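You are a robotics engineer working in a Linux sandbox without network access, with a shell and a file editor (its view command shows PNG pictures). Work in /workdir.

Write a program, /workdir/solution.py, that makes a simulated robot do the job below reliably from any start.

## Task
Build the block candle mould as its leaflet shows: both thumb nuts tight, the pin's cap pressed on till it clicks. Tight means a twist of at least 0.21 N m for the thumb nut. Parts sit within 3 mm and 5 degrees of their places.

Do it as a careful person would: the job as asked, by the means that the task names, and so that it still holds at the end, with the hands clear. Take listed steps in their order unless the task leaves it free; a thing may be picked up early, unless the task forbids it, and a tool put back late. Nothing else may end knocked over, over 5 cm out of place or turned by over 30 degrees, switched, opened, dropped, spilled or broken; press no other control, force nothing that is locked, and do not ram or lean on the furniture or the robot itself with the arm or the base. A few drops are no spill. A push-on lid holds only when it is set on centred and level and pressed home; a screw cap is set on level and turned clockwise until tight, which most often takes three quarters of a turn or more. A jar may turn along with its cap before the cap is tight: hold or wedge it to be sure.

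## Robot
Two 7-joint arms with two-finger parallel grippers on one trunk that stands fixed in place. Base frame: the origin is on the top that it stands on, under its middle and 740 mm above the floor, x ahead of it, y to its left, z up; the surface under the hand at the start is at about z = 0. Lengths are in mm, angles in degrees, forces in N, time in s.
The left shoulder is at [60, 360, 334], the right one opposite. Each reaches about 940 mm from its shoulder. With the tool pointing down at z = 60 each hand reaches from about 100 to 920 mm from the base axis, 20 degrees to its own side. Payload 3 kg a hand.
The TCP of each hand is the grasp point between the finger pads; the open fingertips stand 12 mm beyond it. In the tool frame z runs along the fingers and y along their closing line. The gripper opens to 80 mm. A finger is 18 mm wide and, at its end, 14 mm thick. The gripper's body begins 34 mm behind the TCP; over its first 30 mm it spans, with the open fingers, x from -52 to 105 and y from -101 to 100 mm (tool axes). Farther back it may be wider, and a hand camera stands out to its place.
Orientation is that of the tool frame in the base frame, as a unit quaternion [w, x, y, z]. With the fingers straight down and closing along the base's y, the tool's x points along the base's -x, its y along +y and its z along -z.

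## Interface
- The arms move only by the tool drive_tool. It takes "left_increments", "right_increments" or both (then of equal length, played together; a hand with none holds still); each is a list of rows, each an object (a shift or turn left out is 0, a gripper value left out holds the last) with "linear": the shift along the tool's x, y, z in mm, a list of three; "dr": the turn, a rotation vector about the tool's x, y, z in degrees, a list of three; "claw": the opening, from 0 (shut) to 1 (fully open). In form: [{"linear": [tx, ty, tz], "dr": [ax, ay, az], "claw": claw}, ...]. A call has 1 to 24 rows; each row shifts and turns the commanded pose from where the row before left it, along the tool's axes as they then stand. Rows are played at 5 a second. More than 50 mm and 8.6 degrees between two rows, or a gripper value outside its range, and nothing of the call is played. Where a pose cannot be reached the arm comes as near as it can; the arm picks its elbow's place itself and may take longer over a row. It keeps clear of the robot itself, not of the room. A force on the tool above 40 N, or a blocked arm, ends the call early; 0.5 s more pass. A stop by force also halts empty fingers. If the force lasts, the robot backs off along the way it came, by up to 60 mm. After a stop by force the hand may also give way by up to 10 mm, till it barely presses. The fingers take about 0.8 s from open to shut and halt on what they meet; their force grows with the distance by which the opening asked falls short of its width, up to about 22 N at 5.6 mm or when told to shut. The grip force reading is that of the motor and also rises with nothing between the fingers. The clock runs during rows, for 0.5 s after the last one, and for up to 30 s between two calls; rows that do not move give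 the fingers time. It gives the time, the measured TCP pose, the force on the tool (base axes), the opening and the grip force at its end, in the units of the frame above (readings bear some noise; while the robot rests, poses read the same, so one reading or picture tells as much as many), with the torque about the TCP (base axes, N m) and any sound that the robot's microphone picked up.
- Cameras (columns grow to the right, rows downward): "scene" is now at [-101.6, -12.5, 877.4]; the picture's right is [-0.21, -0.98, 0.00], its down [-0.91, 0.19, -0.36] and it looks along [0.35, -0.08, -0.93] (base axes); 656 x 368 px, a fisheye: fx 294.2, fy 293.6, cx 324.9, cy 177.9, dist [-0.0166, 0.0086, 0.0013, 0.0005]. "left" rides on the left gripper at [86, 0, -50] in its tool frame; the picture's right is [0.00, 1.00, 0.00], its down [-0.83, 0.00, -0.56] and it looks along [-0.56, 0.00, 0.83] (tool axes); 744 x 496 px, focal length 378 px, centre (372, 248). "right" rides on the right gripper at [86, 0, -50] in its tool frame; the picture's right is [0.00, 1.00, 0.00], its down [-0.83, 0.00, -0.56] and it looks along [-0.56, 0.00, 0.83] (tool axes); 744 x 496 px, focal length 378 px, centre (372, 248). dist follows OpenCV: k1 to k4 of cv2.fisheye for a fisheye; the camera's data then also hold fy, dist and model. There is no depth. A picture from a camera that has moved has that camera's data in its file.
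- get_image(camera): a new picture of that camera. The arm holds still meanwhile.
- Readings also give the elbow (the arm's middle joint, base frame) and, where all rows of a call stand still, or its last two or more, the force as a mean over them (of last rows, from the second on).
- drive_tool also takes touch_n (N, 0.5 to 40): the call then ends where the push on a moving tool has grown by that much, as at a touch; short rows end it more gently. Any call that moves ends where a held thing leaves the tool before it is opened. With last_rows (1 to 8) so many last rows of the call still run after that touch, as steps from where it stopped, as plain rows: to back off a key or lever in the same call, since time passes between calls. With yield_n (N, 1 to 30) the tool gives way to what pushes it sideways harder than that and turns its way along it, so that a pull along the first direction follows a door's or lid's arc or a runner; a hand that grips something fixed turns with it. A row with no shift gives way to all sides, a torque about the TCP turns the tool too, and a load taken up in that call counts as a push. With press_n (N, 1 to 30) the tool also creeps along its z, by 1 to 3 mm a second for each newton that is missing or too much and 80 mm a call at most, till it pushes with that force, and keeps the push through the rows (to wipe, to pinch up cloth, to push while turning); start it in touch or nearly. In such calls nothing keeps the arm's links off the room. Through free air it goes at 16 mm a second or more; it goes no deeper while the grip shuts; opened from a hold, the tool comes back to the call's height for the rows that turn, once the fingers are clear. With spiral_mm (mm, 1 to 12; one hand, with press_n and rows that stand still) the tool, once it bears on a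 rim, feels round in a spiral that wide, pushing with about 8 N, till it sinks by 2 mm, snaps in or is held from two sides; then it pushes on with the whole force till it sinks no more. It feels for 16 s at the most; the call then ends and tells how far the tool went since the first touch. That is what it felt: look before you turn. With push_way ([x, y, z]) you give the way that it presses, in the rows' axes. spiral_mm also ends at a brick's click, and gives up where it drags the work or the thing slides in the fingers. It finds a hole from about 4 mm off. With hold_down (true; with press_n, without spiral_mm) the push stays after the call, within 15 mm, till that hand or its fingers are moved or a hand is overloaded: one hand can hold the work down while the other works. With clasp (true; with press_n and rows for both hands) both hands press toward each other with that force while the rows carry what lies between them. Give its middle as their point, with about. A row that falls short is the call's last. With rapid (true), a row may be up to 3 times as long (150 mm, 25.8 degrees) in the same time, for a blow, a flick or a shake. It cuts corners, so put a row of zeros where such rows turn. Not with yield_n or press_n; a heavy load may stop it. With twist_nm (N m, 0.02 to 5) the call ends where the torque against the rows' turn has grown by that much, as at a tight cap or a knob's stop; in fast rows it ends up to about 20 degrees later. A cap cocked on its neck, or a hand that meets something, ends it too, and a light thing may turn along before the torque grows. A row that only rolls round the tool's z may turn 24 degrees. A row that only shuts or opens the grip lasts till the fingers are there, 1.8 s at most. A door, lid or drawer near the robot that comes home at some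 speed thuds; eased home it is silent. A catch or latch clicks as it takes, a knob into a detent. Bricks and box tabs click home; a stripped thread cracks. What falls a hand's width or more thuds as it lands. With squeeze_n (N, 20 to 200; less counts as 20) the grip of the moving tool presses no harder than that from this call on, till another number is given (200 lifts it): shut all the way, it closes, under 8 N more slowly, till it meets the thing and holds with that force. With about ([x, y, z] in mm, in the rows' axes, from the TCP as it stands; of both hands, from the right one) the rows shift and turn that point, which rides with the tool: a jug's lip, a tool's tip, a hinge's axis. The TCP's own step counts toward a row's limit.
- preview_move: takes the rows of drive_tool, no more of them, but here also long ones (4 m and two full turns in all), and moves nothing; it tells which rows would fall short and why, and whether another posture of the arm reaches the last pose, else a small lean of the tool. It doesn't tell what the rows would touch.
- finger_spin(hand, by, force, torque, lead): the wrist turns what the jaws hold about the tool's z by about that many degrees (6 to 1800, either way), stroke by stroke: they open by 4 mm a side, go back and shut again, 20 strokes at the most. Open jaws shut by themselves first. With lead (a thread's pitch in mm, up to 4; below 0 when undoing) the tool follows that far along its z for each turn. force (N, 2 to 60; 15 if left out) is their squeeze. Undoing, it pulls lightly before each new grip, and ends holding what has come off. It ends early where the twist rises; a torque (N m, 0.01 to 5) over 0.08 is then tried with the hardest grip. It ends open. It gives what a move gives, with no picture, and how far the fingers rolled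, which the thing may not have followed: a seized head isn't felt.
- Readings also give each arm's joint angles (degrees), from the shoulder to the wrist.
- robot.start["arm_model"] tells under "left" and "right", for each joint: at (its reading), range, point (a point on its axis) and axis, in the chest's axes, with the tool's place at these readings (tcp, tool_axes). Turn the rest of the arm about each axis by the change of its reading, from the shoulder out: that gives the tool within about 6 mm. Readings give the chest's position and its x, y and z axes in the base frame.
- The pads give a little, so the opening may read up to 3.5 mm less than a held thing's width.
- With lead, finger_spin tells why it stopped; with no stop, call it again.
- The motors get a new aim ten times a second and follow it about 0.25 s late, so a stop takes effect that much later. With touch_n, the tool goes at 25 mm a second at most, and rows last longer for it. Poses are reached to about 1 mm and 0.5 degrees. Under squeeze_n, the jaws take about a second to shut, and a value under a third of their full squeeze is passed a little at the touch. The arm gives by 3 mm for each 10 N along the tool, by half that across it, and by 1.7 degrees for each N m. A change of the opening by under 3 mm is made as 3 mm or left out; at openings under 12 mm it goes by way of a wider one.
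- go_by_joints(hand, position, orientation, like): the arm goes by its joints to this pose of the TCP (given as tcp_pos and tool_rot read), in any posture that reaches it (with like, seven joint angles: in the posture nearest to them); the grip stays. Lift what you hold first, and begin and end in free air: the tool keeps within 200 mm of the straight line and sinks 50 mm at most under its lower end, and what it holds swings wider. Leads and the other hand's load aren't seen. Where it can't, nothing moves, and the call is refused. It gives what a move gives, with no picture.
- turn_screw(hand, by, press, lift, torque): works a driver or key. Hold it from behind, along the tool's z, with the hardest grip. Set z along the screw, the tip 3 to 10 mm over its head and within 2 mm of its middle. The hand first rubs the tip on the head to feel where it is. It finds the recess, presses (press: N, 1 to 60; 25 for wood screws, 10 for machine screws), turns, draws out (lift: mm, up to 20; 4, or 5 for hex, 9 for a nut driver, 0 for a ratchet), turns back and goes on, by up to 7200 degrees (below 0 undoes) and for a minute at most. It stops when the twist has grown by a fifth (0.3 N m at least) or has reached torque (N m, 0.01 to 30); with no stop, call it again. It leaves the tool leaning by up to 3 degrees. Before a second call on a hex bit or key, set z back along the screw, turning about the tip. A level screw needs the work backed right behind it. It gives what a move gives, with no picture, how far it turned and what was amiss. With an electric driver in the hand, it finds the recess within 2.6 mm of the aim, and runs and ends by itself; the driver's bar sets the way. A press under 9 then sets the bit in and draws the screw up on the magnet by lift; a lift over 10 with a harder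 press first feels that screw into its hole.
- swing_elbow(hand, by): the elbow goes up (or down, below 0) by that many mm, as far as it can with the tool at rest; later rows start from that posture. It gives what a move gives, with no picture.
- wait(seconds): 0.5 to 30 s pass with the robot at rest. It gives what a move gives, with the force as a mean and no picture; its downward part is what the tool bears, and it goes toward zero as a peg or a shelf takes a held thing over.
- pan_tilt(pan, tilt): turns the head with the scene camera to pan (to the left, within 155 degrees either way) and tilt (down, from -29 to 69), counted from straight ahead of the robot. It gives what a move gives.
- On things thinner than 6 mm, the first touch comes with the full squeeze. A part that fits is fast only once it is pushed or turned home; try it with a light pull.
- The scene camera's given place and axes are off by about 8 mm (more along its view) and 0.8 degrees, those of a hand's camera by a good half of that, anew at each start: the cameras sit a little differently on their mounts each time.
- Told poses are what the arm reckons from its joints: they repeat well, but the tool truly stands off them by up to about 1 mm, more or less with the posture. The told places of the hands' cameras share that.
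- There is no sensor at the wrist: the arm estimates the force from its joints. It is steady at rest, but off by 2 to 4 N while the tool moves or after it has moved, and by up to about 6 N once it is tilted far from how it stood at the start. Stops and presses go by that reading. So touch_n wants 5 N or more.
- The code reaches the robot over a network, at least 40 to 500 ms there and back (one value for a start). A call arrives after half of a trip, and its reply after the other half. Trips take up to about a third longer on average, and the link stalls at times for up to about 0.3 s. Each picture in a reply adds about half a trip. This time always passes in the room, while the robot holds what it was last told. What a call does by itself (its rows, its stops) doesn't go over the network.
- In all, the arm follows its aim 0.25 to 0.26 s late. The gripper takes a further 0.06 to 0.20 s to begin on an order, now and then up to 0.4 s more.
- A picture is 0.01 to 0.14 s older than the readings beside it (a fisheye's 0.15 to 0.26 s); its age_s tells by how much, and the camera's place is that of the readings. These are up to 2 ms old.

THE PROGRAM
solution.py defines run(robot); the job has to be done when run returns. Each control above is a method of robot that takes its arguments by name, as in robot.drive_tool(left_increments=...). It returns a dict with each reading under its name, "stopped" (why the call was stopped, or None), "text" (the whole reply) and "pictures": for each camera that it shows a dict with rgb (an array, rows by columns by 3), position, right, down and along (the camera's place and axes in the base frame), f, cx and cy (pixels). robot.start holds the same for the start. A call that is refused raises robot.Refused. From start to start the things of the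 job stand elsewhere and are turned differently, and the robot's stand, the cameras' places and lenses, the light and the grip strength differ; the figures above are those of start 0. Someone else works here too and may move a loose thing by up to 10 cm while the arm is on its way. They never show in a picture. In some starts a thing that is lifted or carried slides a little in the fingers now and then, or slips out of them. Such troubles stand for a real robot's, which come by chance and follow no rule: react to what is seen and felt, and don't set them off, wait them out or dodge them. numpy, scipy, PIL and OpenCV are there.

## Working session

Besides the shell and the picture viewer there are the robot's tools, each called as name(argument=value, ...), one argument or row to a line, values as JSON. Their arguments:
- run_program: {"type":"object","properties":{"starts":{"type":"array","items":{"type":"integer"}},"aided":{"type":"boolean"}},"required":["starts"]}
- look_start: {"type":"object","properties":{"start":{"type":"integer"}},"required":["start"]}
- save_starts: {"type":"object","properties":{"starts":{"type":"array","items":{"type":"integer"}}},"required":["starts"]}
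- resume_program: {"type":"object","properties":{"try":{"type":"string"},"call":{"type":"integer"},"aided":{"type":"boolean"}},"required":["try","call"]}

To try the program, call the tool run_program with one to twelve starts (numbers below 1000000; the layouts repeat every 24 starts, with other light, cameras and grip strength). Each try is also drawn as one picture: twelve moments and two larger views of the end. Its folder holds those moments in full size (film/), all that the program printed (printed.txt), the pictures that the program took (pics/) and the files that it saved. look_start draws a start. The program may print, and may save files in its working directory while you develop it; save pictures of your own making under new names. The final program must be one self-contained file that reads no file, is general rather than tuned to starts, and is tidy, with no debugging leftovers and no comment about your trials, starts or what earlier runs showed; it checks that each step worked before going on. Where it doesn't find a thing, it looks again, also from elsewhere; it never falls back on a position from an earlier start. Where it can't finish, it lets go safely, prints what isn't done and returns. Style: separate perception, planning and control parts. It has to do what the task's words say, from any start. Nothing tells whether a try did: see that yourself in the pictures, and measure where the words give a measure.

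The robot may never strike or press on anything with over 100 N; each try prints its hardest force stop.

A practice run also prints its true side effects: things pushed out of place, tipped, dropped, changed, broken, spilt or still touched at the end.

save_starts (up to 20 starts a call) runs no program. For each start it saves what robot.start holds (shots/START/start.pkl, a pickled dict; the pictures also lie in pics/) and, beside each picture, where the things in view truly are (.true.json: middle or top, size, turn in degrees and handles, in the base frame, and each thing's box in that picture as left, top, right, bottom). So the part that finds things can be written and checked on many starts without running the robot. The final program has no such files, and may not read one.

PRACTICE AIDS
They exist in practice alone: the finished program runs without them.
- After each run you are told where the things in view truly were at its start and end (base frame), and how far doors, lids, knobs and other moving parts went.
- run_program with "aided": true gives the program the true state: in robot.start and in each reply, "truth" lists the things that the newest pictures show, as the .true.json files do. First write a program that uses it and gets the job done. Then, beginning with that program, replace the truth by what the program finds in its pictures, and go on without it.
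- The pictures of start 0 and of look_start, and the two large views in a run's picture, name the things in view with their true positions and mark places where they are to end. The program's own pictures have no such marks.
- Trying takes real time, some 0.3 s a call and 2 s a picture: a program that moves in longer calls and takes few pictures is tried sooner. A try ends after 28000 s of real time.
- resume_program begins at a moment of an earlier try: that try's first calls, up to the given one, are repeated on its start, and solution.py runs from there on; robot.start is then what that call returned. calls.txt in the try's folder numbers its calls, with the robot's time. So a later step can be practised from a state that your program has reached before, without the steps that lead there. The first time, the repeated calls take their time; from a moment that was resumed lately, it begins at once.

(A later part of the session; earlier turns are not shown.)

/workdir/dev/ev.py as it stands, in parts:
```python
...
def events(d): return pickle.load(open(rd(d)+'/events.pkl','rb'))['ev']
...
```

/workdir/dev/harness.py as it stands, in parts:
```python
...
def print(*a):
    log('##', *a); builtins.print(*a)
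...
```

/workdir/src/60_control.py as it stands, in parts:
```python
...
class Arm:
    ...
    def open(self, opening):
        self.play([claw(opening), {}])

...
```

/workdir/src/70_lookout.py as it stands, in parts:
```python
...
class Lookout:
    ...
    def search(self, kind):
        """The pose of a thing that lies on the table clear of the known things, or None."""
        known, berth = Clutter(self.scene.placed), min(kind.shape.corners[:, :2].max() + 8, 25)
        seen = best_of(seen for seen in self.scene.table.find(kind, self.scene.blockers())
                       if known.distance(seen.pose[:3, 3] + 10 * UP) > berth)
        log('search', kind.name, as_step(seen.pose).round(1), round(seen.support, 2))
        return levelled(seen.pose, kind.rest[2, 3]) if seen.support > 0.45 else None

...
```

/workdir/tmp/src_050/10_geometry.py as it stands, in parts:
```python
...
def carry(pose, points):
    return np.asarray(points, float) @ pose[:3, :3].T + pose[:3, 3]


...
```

```bash
cd /workdir && cat src/20_kit*
```

```text
# ================================================================================================
# The kit
# ================================================================================================

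class Shape:
    """The edges that a camera can see of a thing, and boxes that fill it."""

    def __init__(self, spacing, *solids):
        self.spacing = spacing
        self.solids = np.array(solids)
        self.skin = np.concatenate([box_skin(solid, max(5.0, spacing)) for solid in solids])
        self.corners = np.concatenate([box_skin(solid, 999) for solid in solids])
        self.edges = np.zeros((0, 4, 3))  # a point, the edge's way, and the normals of its two faces
        self.rods, self.domes = [], []

    def line(self, start, end, face, other_face):
        start, way = np.array(start, float), np.subtract(end, start)
        count = max(1, round(np.linalg.norm(way) / self.spacing) - 1)
        samples = [[start + way * (k + 1) / (count + 1), unit(way), face, other_face]
                   for k in range(count)]
        self.edges = np.concatenate([self.edges, samples])
        return self

    def rim(self, outline, z, up=1, hole=False):
        """The border of a face that looks up or down; outlines run anticlockwise."""
        for start, end in zip(outline, np.roll(outline, -1, axis=0)):
            side = [0, 0, up] if hole else np.cross([*unit(end - start), 0], [0, 0, 1])
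            self.line([*start, z], [*end, z], [0, 0, up], side)
        return self

    def prism(self, outline, low, high):
        ways = np.c_[unit(np.roll(outline, -1, axis=0) - outline), np.zeros(len(outline))]
        for corner, before, after in zip(outline, np.roll(ways, 1, axis=0), ways):
            if np.cross(before, after)[2] > 0:
                self.line([*corner, low], [*corner, high], *np.cross([before, after], [0, 0, 1]))
        return self.rim(outline, high).rim(outline, low, up=-1)

    def bore(self, outline, low, high):
        return self.rim(outline, high, hole=True).rim(outline, low, up=-1, hole=True)

    def dome(self, radius, top, fillet):
        """The rounded upper border of a round thing, which shows only as its outline."""
        self.domes.append((radius - fillet, top - fillet, fillet))
        return self

    def rod(self, radius, low, high, x=0.0):
        self.rods.append((radius, low, high, x))
        return self

    def joined(self, parts):
        """This shape with others on it, which are given with their places, turned by quarter turns."""
        whole = copy.copy(self)
        for shape, place in parts:
            edges = shape.edges @ place[:3, :3].T
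            edges[:, 0] += place[:3, 3]
            whole.edges = np.concatenate([whole.edges, edges[::3]])
            whole.solids = np.concatenate([whole.solids, np.sort(carry(place, shape.solids), axis=1)])
        return whole

    def seen_from(self, eye):
        """Points on the edges that face an eye, and the edges' ways there."""
        facing = np.einsum('nk,nfk->nf', unit(eye - self.edges[:, 0]), self.edges[:, 2:]).max(axis=1)
        seen = [self.edges[facing > 0.12, :2]]
        for radius, low, high, x in self.rods:
            off = eye[:2] - [x, 0]
            if np.linalg.norm(off) > 2 * radius:
                heights = np.linspace(low, high, round((high - low) / self.spacing) + 2)[1:-1]
                for side in (1, -1):
                    angle = np.arctan2(off[1], off[0]) + side * np.arccos(radius / np.linalg.norm(off))
                    seen.append([[[x + radius * np.cos(angle), radius * np.sin(angle), z], [0, 0, 1]]
                                 for z in heights])
        for radius, z, fillet in self.domes:
            sight = eye - z * UP
            axes = np.linalg.svd(sight[None])[2][1:]
            normals = ring(1, 180) @ axes
            normals += np.outer(radius * np.linalg.norm(normals[:, :2], axis=1) + fillet, sight) / (sight @ sight)
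            loop = (radius * unit(normals * [1, 1, 0]) + fillet * unit(normals) + z * UP)[np.r_[:180, 0]]
            run = np.r_[0, np.linalg.norm(np.diff(loop @ axes.T, axis=0), axis=1).cumsum()]
            count = 40 if radius > 3 else int(np.clip(7000 / np.linalg.norm(sight), 16, 80))  # more on a tip near by
            marks = np.linspace(0, run[-1], count, endpoint=False)
            points = np.transpose([np.interp(marks, run, values) for values in loop.T])
            ways = unit(np.roll(points, -1, axis=0) - np.roll(points, 1, axis=0))
            seen.append(np.stack([points, ways], axis=1)[points[:, 2] > z + 0.05 * fillet])
        return np.concatenate(seen).transpose(1, 0, 2)


def level_spots(outline, z):
    return np.c_[outline, np.full(len(outline), z)]


def axis_spots(low, high):
    return np.outer(np.linspace(low, high, 6), [0, 0, 1])


BASE_TOP, POST_TOP, BAR_TOP, STUD_TIP, STUD_X, SOCKET_AT = 21.0, 107.0, 125.0, 138.0, 78.0, 36.0
THREAD, LEAD = 6.5, 1.0  # how far a nut is screwed down from where it drops to, and how far with each turn
SOCKETS = rectangle(SOCKET_AT, SOCKET_AT)


def base_shape():
    studs = [solid for x in (-STUD_X, STUD_X)
             for solid in drum(6, (BASE_TOP, POST_TOP), x) + drum(3, (POST_TOP, STUD_TIP), x)]
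    shape = Shape(3.0, box(95, 56, (0, BASE_TOP)), *studs).prism(rectangle(95, 56), 0, BASE_TOP)
    shape.rim(rectangle(24, 24), BASE_TOP, hole=True)
    for x, y in SOCKETS:
        shape.rim(rectangle(9.5, 9.5, x, y), BASE_TOP, hole=True)
    for x in (-STUD_X, STUD_X):
        shape.rod(6, BASE_TOP, POST_TOP, x).rod(3, POST_TOP + 2, STUD_TIP - 2, x)
    return shape


def post_shape():
    side = np.array([(-9, -9), (-2.5, -9), (-2.5, -5), (2.5, -5), (2.5, -9)])
    outline = np.concatenate([side @ turn(z=90 * k)[:2, :2].T for k in range(4)])
    ribs = [box(x, y, (0, 100)) for x in ((-9, -2.5), (2.5, 9)) for y in ((-9, -2.5), (2.5, 9))]
    shape = Shape(5.0, box(5, 5, (0, 100)), *ribs).prism(outline, 0, 100)
    shape.spacing = 1.3
    return shape.rim(outline, 100).rim(outline, 0, up=-1)


def wall_shape():
    shape = Shape(4.0, box(30.5, 2, (0, 86))).prism(rectangle(30.5, 2), 0, 86)
    shape.spacing = 1.0
    for x in (-30.5, 30.5):
        for z, up in ((0, -1), (86, 1)):
            shape.line([x, -2, z], [x, 2, z], [0, 0, up], [np.sign(x), 0, 0])
    return shape


def frame_shape():
    half = np.array([(-47, -47), (47, -47), (47, -13), (90, -13), (90, 13), (47, 13)])
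    rails = [box(*spans, (0, 10)) for rail in ((-47, -29), (29, 47))
             for spans in ((47, rail), (rail, 47))]
    shape = Shape(3.0, *rails, box((47, 90), 13, (0, 10)), box((-90, -47), 13, (0, 10)))
    shape.prism(np.r_[half, -half], 0, 10).prism(rectangle(29, 29)[::-1], 0, 10)
    return shape.bore(ring(3.75, 12, STUD_X), 0, 10).bore(ring(3.75, 12, -STUD_X), 0, 10)


def bar_shape():
    shape = Shape(3.0, box(90, 9, (0, 8))).prism(rectangle(90, 9), 0, 8).bore(ring(3.3, 12), 0, 8)
    return shape.bore(ring(3.75, 12, STUD_X), 0, 8).bore(ring(3.75, 12, -STUD_X), 0, 8)


def nut_shape():
    shape = Shape(2.0, *drum(13.8, (4, 14)), box(4.8, 4.8, (0, 4))).bore(ring(3.1, 12), 0, 14).rim(ring(13.8, 36), 14)
    return shape.rod(13.8, 4, 14).rim(ring(13.8, 36), 4, up=-1).rod(6.8, 0, 4).rim(ring(6.8, 18), 0, up=-1)


def rack_shape():
    shape = Shape(5.0, box(73.3, 126.2, (0, 18))).prism(rectangle(73.3, 126.2), 0, 18)
    for x, y in rectangle(25, 25, -26.5, 78.5):
        shape.rim(rectangle(10, 10, x, y), 18, hole=True)
    return shape.rim(ring(11.4, 24, 50.4, 78.5), 18, hole=True)


@dataclass(eq=False)
class Hold:
    """A way to hold a part: the tool's pose in the part's frame, and the width between the fingers."""
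    pose: np.ndarray
    width: float
    cost: float = 0.0
    rough: bool = False  # good only for moving the part to a better spot


def tip_depth(pitch):
    """How far the fingertips of a leaning hand reach below its grasp point."""
    return 12 * np.cos(np.radians(pitch)) + 9 * np.sin(np.radians(abs(pitch)))


def holds(width, floor, places, yaws, pitches=(0, 12, -12, 25, -25, 38, -38, 50), cost=0.0):
    """Holds whose fingertips reach down to a floor, at places (x, y) of the part turned by yaws."""
    return [Hold(turn(z=yaw) @ shift(x, y, floor + tip_depth(pitch)) @ FINGERS_DOWN @ turn(y=pitch),
                 width, cost + abs(pitch) / 12 + 0.3 * rank)
            for (rank, (x, y)), yaw, pitch in itertools.product(enumerate(places), yaws, pitches)]


def presses(floor, pitches):
    """Poses of the shut fingers with their tips, or the lower edge of these, at a height over the origin."""
    edges = np.sign(pitches) * (12 * np.sin(np.radians(np.abs(pitches))) - 9 * np.cos(np.radians(pitches)))
    return [hold for pitch, x in zip(pitches, edges) for hold in holds(0, floor, [(x, 0)], ALL_ROUND, [pitch])]


def rough_holds(width, rim, yaws, cost=4.0):
    """Holds on the near side of a low part by a leaning hand, whose fingertips reach just past a rim."""
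    leans = ((-12, 2, 11.3), (-18, 2, 12.3), (-24, 2, 13.1), (46, 2, 11.1), (51, 6, 9))  # pitch, floor, reach
    return [Hold(hold.pose, width, cost + floor / 4 + 4 / bite, True)
            for (pitch, floor, reach), bite in itertools.product(leans, (6, 2))
            for hold in holds(width, floor, [(np.sign(pitch) * (rim + reach - bite), 0)], yaws, [pitch])]


@dataclass(eq=False)
class Kind:
    """One sort of thing. Its frame has the origin under its middle and z up, as it is built in."""
    name: str
    shape: Shape
    paint: str
    spots: np.ndarray  # points inside it, where a camera sees its paint
    period: float = 180.0  # the turn about z after which it looks the same
    rest: np.ndarray = field(default_factory=shift)  # how it is laid out on the table
    steepest: float = 0.0  # how far from upright it can be once it has fallen
    reversible: bool = False  # whether it is the same upside down
    holds: list = field(default_factory=list)

    @property
    def height(self):
        return self.shape.corners[:, 2].max()

    @property
    def girth(self):
        """How far it reaches out from its axis."""
        return np.linalg.norm(self.shape.corners[:, :2], axis=1).max()

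    @property
    def flips(self):
        return [shift(), shift(z=self.height) @ turn(x=180)][:1 + self.reversible]

    @property
    def twins(self):
        """The turns that leave it looking the same."""
        return [flip @ turn(z=yaw) for flip in self.flips for yaw in np.arange(0, 360, self.period or 22.5)]


BASE = Kind('base', base_shape(), 'metal', level_spots(np.r_[[(0, 0)], rectangle(88, 49)], 18))
RACK = Kind('rack', rack_shape(), 'wood', period=360.0,
            spots=level_spots(np.r_[[(30, 0)], rectangle(45, 118, 20), rectangle(18, 40, 45)], 16))
LEAFLET = Kind('leaflet', Shape(12.0, box(210, (0, 4), (0, 297))).prism(rectangle(210, 2, 0, 2), 0, 297),
               'paper', np.array([(x, 2, 6) for x in (0, -200, -100, 100, 200)]), 360.0, turn(x=-27))
REST = Kind('rest', Shape(5.0, box(42, 75, (0, 12))), 'wood', np.zeros((0, 3)))
PAD = Kind('pad', Shape(2.0, box(23, 23, (0, 14))).prism(rectangle(23, 23), 0, 14)
           .rim(ring(11, 24), 14, hole=True), 'pink', level_spots(ring(17, 8), 12), 90.0, steepest=180)
PIN = Kind('pin', Shape(3.0, *drum(2, (0, 118)), *drum(10, (0, 5))).rod(2, 6, 117)
           .rim(ring(9.85, 24), 4.8).rim(ring(9.85, 24), 0.2, up=-1).dome(2, 118, 0.5),
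           'metal', axis_spots(5, 110), 0.0, steepest=120)
POST = Kind('post', post_shape(), 'metal', axis_spots(25, 95), 90.0, steepest=90, reversible=True)
WALL, WALL_SPOTS = wall_shape(), np.array([(x, 0, z) for z in (50, 80) for x in (0, -20, 20)])
FLUTED_WALL = Kind('fluted wall', WALL, 'teal', WALL_SPOTS, steepest=90, reversible=True)
SMOOTH_WALL = Kind('smooth wall', WALL, 'amber', WALL_SPOTS, steepest=90, reversible=True)
FRAME = Kind('frame', frame_shape(), 'black',
             level_spots(np.r_[ring(38, 4), rectangle(38, 38), [(62, 0), (-62, 0)]], 8),
             rest=shift(z=12), steepest=25)
BAR = Kind('bar', bar_shape(), 'red', level_spots([(x, 0) for x in (12, -12, 45, -45, 66, -66)], 6),
           rest=shift(z=12), steepest=25)
NUT = Kind('nut', nut_shape(), 'brass', level_spots(ring(8.5, 6), 12), 0.0, steepest=180)
CAP = Kind('cap', Shape(1.5, *drum(9, (0, 14))).rim(ring(9, 36), 0, up=-1).rod(9, 0, 12)
           .dome(9, 15, 3), 'black', level_spots(np.r_[[(0, 0)], ring(4, 5)], 8), 0.0, steepest=180)
RACKED = (PIN, POST, FLUTED_WALL, SMOOTH_WALL)

HALVES, QUARTERS, ALL_ROUND = (0, 180), (0, 90, 180, 270), np.arange(0, 360, 22.5)
PAD.holds = holds(46, 5.5, [(0, 0), (-15, 0), (15, 0)], QUARTERS, (0, 15, -15, 30, -30, -38, 50))
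PAD.holds += [hold for skew in (0, 10, -10, 20, -20) for hold in
              rough_holds(46 + abs(skew) / 2, 19 - abs(skew) / 3, np.add(QUARTERS, skew), 4 + abs(skew) / 8)]
PIN.holds = holds(4, 98, [(0, 0)], ALL_ROUND)
POST.holds = holds(18, 77, [(0, 0)], QUARTERS)
FLUTED_WALL.holds = SMOOTH_WALL.holds = holds(61, 71, [(0, 0)], (90, 270)) + holds(4, 71, [(0, 0)], HALVES, cost=8)
FRAME.holds = holds(18, 1, [(17, 38), (17, -38), (-17, 38), (-17, -38)], HALVES) + holds(
    26, 1, [(60, 0), (-60, 0)], HALVES)
BAR.holds = holds(18, 1, [(-14, 0), (14, 0), (-45, 0), (45, 0)], HALVES)
NUT.holds = holds(27.5, 3, [(0, 0)], ALL_ROUND) + rough_holds(27.5, 0, np.arange(0, 360, 11.25))
CAP.holds = holds(18, 2, [(0, 0)], ALL_ROUND) + rough_holds(18, 0, np.arange(0, 360, 11.25))
# The base is taken by the web between two sockets, with a corner of each fingertip in one of them.
BASE.holds = [hold for pitch in (40, -28) for hold in holds(50, 14.5, [(np.sign(pitch) * 38, 0)], (90, 270), [pitch])]
CAP_PUSHES, DRAGS = presses(19, (0, 20, -20, 35, -35)), presses(4, (0, 18, -18, 35, 47, 56))


@dataclass(eq=False)
class Seat:
    """Where a part belongs on another, and through what depth it is guided on its way down."""
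    kind: Kind
    place: np.ndarray
    depth: float
    on: object = None
    drops: tuple = (0,)  # the heights above its place at which it may be let go
    guides: list = field(default_factory=list)  # the seats of the parts whose tops lead it in
    tilt: float = None  # for a spot on the table where a fallen part is tipped over: the tilt that it is to end at
    sweep: np.ndarray = None  # for a spot where a part serves as a rake: the level step that it then goes through
    part: object = None  # what sits in it
    fast: bool = False  # whether that is screwed tight or has clicked home

    @property
    def pose(self):
        return self.place if self.on is None else self.on.pose @ self.place

    @property
    def mouth(self):
        """Its pose, moved as far as the tops of its guides stand off their own places."""
        if not self.guides:
            return self.pose
        tops = [[0, 0, guide.kind.height] for guide in self.guides]
        due = np.array([carry(guide.pose, top) for guide, top in zip(self.guides, tops)])[:, :2] @ [1, 1j]
        seen = np.array([carry(guide.part.pose, top) for guide, top in zip(self.guides, tops)])[:, :2] @ [1, 1j]
        off = (seen - due).mean()
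        yaw = np.angle((seen[-1] - seen[0]) * np.conj(due[-1] - due[0]), deg=True) if len(due) > 1 else 0
        return shift(off.real, off.imag) @ self.pose @ turn(z=yaw)

    @property
    def done(self):
        return self.part is not None and (self.fast or self.kind not in (NUT, CAP))

    def misfit(self, thing):
        """How far off this seat a thing is, as a share of what is allowed."""
        off = inverse(self.pose) @ thing.pose
        if self.kind is NUT:
            off[2, 3] = max(off[2, 3], 0)
        return max(np.linalg.norm(off[:3, 3]) / (3.8 if self.kind is CAP else 2.8), tilt_of(off) / 4)


def leaflet_steps(base):
    """The seats of the leaflet's steps 2 to 9, in their order."""
    pad = Seat(PAD, shift(z=17), 4, base, drops=(0, 1))
    pin = Seat(PIN, shift(z=26), 5, base, guides=[pad])
    posts = [Seat(POST, shift(x, y, 7), 14, base) for x, y in SOCKETS]
    walls = [Seat(kind, turn(z=90 * k) @ shift(0, -SOCKET_AT, BASE_TOP), POST_TOP - BASE_TOP, base,
                  drops=(17, 22, 28), guides=[posts[k], posts[(k + 1) % 4]])
             for kind, k in ((FLUTED_WALL, 1), (FLUTED_WALL, 3), (SMOOTH_WALL, 0), (SMOOTH_WALL, 2))]
    return [pad, pin, *posts, *walls, Seat(FRAME, shift(z=POST_TOP), 31, base),
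            Seat(BAR, shift(z=117), 27, base, guides=[pin]),
            *(Seat(NUT, shift(x, 0, BAR_TOP + THREAD), 6.5, base) for x in (-STUD_X, STUD_X)),
            Seat(CAP, shift(z=136), 8, base, guides=[pin])]


def rack_slots(rack):
    """The rack's slots; either kind of wall may stand in those of the walls."""
    return [Seat(PIN, shift(50.4, 78.5, 5), 13, rack),
            *(Seat(POST, shift(x, y, 5), 13, rack) for x, y in rectangle(25, 25, -26.5, 78.5)),
            *(Seat(kind, shift(-26.5, 3.5 - 38 * k, 5), 13, rack)
              for k in range(4) for kind in (FLUTED_WALL, SMOOTH_WALL))]


@dataclass(eq=False)
class Thing:
    """A thing in the room. Its place is counted from what it stands on, and moves with that."""
    kind: Kind
    place: np.ndarray
    on: object = None
    drift: np.ndarray = field(default_factory=shift)  # how far off its place the latest pictures show it
    astray: bool = False  # whether it has to be looked for

    @property
    def anchor(self):
        return self.place if self.on is None else self.on.pose @ self.place

    @property
    def pose(self):
        return self.anchor @ self.drift

    @property
    def middle(self):
        return carry(self.pose, [0, 0, self.kind.height / 2])

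    @property
    def fallen(self):
        return self.on is None and tilt_of(self.place) > 1

    @property
    def overturned(self):
        """Whether it is a low part that lies on its side or on its head."""
        return self.kind.steepest == 180 and tilt_of(self.pose) > 45

    def moved(self, step):
        """Its like, a step away."""
        return Thing(self.kind, shift(*step) @ self.pose)

    def ground(self):
        """Lays a fallen thing on the table, where the pictures show it a hair over or under that."""
        lowest = carry(self.pose, self.kind.shape.skin)[:, 2].min()
        if self.fallen and lowest < 1.5:
            self.put(shift(z=-lowest) @ self.pose)

    def put(self, pose, on=None):
        self.place, self.on, self.drift = pose if on is None else inverse(on.pose) @ pose, on, shift()


def hand_solids(opening):
    """Boxes that fill the gripper and its camera, in the tool frame; the first six are the fingers."""
    fingers = [box(half, np.sort(side * (opening / 2 + np.array(out))), span) for side in (1, -1)
               for half, out, span in ((9, (0, 14), (-10, 12)), (10.5, (0, 21), (-22, -10)),
                                       (10.5, (0, 27), (-35, -22)))]
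    return np.array([*fingers, box(22, 101, (-103, -34)), box((-52, -22), 16, (-76, -38)),
                     box((76, 117), 14, (-80, -41)), box((22, 100), 14, (-103, -66)),
                     box(30, 98, (-150, -103)), box(45, 45, (-170, -100))])
```

View /workdir/tmp/m.png

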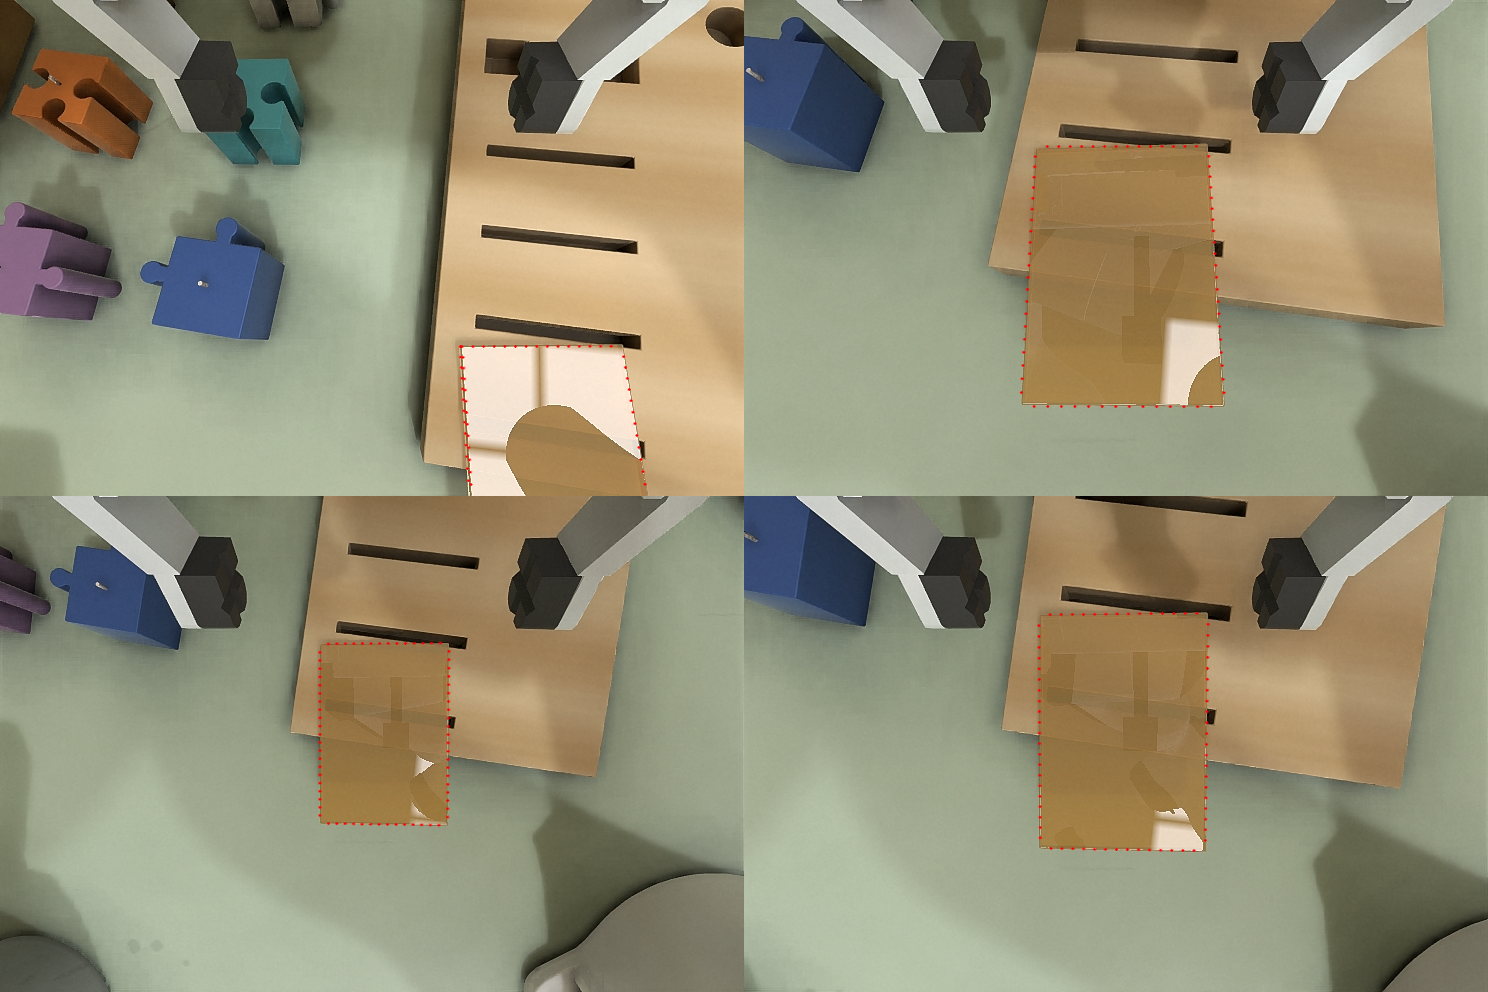

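```bash
cd /workdir && grep -h "'touch_n': 9" runs/04*/log.txt runs/05*/log.txt | grep stopped | python3 -c "
import sys,re,numpy as np
for l in sys.stdin:
    p=[float(x) for x in re.search(r'p \[([^\]]*)\]',l).group(1).split()]
    z=[float(x) for x in re.search(r'z \[([^\]]*)\]',l).group(1).split()]
    F=re.search(r'F \[([^\]]*)\]',l).group(1)
    s=np.hypot(*z); c=np.sqrt(1-s*s)
    print(p, 'pitch',round(np.degrees(np.arcsin(s))), 'tip',round(p[2]-12*c-9*s,1), 'F',F, re.search(r'w (\S+)',l).group(1), re.search(r'row \d+',l).group(0), l.split()[4])
"
cat > tmp/q1.py <<'EOF'
exec(open('/workdir/dev/ev.py').read().split("if __name__")[0])
E=events('runs/053_start217')
for i in (285,286,287,288,300,301,360,361):
    e=E[i]; print(i,[carry(e['pose'],p).round(1) for p in ([0,0,0],[-30,0,84],[30,0,84])], round(e['support'],2))
print([ (i,e['pose'][2,3].round(2)) for i,e in enumerate(E) if e['name']=='rack'][-8:])
EOF
OMP_NUM_THREADS=1 python3 tmp/q1.py
```

```text
[169.3, -125.0, 44.7] pitch 28 tip 29.9 F  0.6 -1.1 -0.8 62.1 row 3 8
[169.4, -124.0, 44.3] pitch 28 tip 29.5 F -0.4  0.5 -0.4 62.1 row 3 8
[392.1, -428.8, 29.5] pitch 28 tip 14.7 F  0.8 -1.2  1.7 58.0 row 9 9
[271.2, -122.6, 143.6] pitch 25 tip 128.9 F -1.2  1.2  3.2 34.2 row 8 8
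[221.1, -177.1, 35.7] pitch 46 tip 20.9 F  2.8 -1.5  0.4 76.9 row 8 8
[221.5, -177.3, 36.2] pitch 35 tip 21.2 F -0.8 -0.5  2.8 76.9 row 8 8
[220.3, -178.6, 35.6] pitch 21 tip 21.2 F 0.3 0.3 1.1 76.9 row 8 8
[222.7, -177.5, 35.7] pitch 46 tip 20.9 F  1.2 -1.4  1.6 76.9 row 8 8
[221.7, -177.5, 36.0] pitch 35 tip 21.0 F -0.9  0.1  3.9 76.6 row 8 8
[222.2, -178.5, 35.3] pitch 20 tip 20.9 F  0.3 -0.9 -0.6 76.9 row 8 8
[262.7, -378.9, 50.2] pitch 37 tip 35.2 F  1.4  1.  -2.6 17.1 row 3 6
[220.1, -382.3, 49.3] pitch 50 tip 34.7 F  7.3  2.5 -2.2 17.5 row 10 11
285 [array([ 139.3, -183.8,   19.4]), array([ 225.9, -205. ,   21.6]), array([ 219.6, -145.4,   25.5])] 0.91
286 [array([ 139.3, -183.6,   17.8]), array([ 225.8, -205.3,   18.5]), array([ 219.9, -145.7,   22.2])] 0.88
287 [array([ 139.1, -183.7,   17.6]), array([ 225.5, -205.5,   18.2]), array([ 219.7, -145.8,   21.8])] 0.82
288 [array([ 139.2, -183.6,   17.9]), array([ 225.7, -205.3,   18.6]), array([ 219.8, -145.6,   20.4])] 0.87
300 [array([ 139.4, -183.8,   17.9]), array([ 226. , -205.4,   18.5]), array([ 220. , -145.8,   22. ])] 0.83
301 [array([ 139.4, -183.7,   18.2]), array([ 226. , -205.2,   18.8]), array([ 220. , -145.6,   20.3])] 0.9
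360 [array([ 139.3, -184. ,   19.5]), array([ 225.8, -205.5,   17.8]), array([ 219.9, -145.9,   21.1])] 0.76
361 [array([ 139.3, -183.9,   18.6]), array([ 225.8, -205.5,   18.2]), array([ 219.9, -145.9,   21.7])] 0.78
[(259, np.float64(0.2)), (290, np.float64(-0.0)), (303, np.float64(-0.02)), (317, np.float64(0.06)), (318, np.float64(0.06)), (332, np.float64(-0.35)), (333, np.float64(-0.39)), (348, np.float64(0.1))]
```

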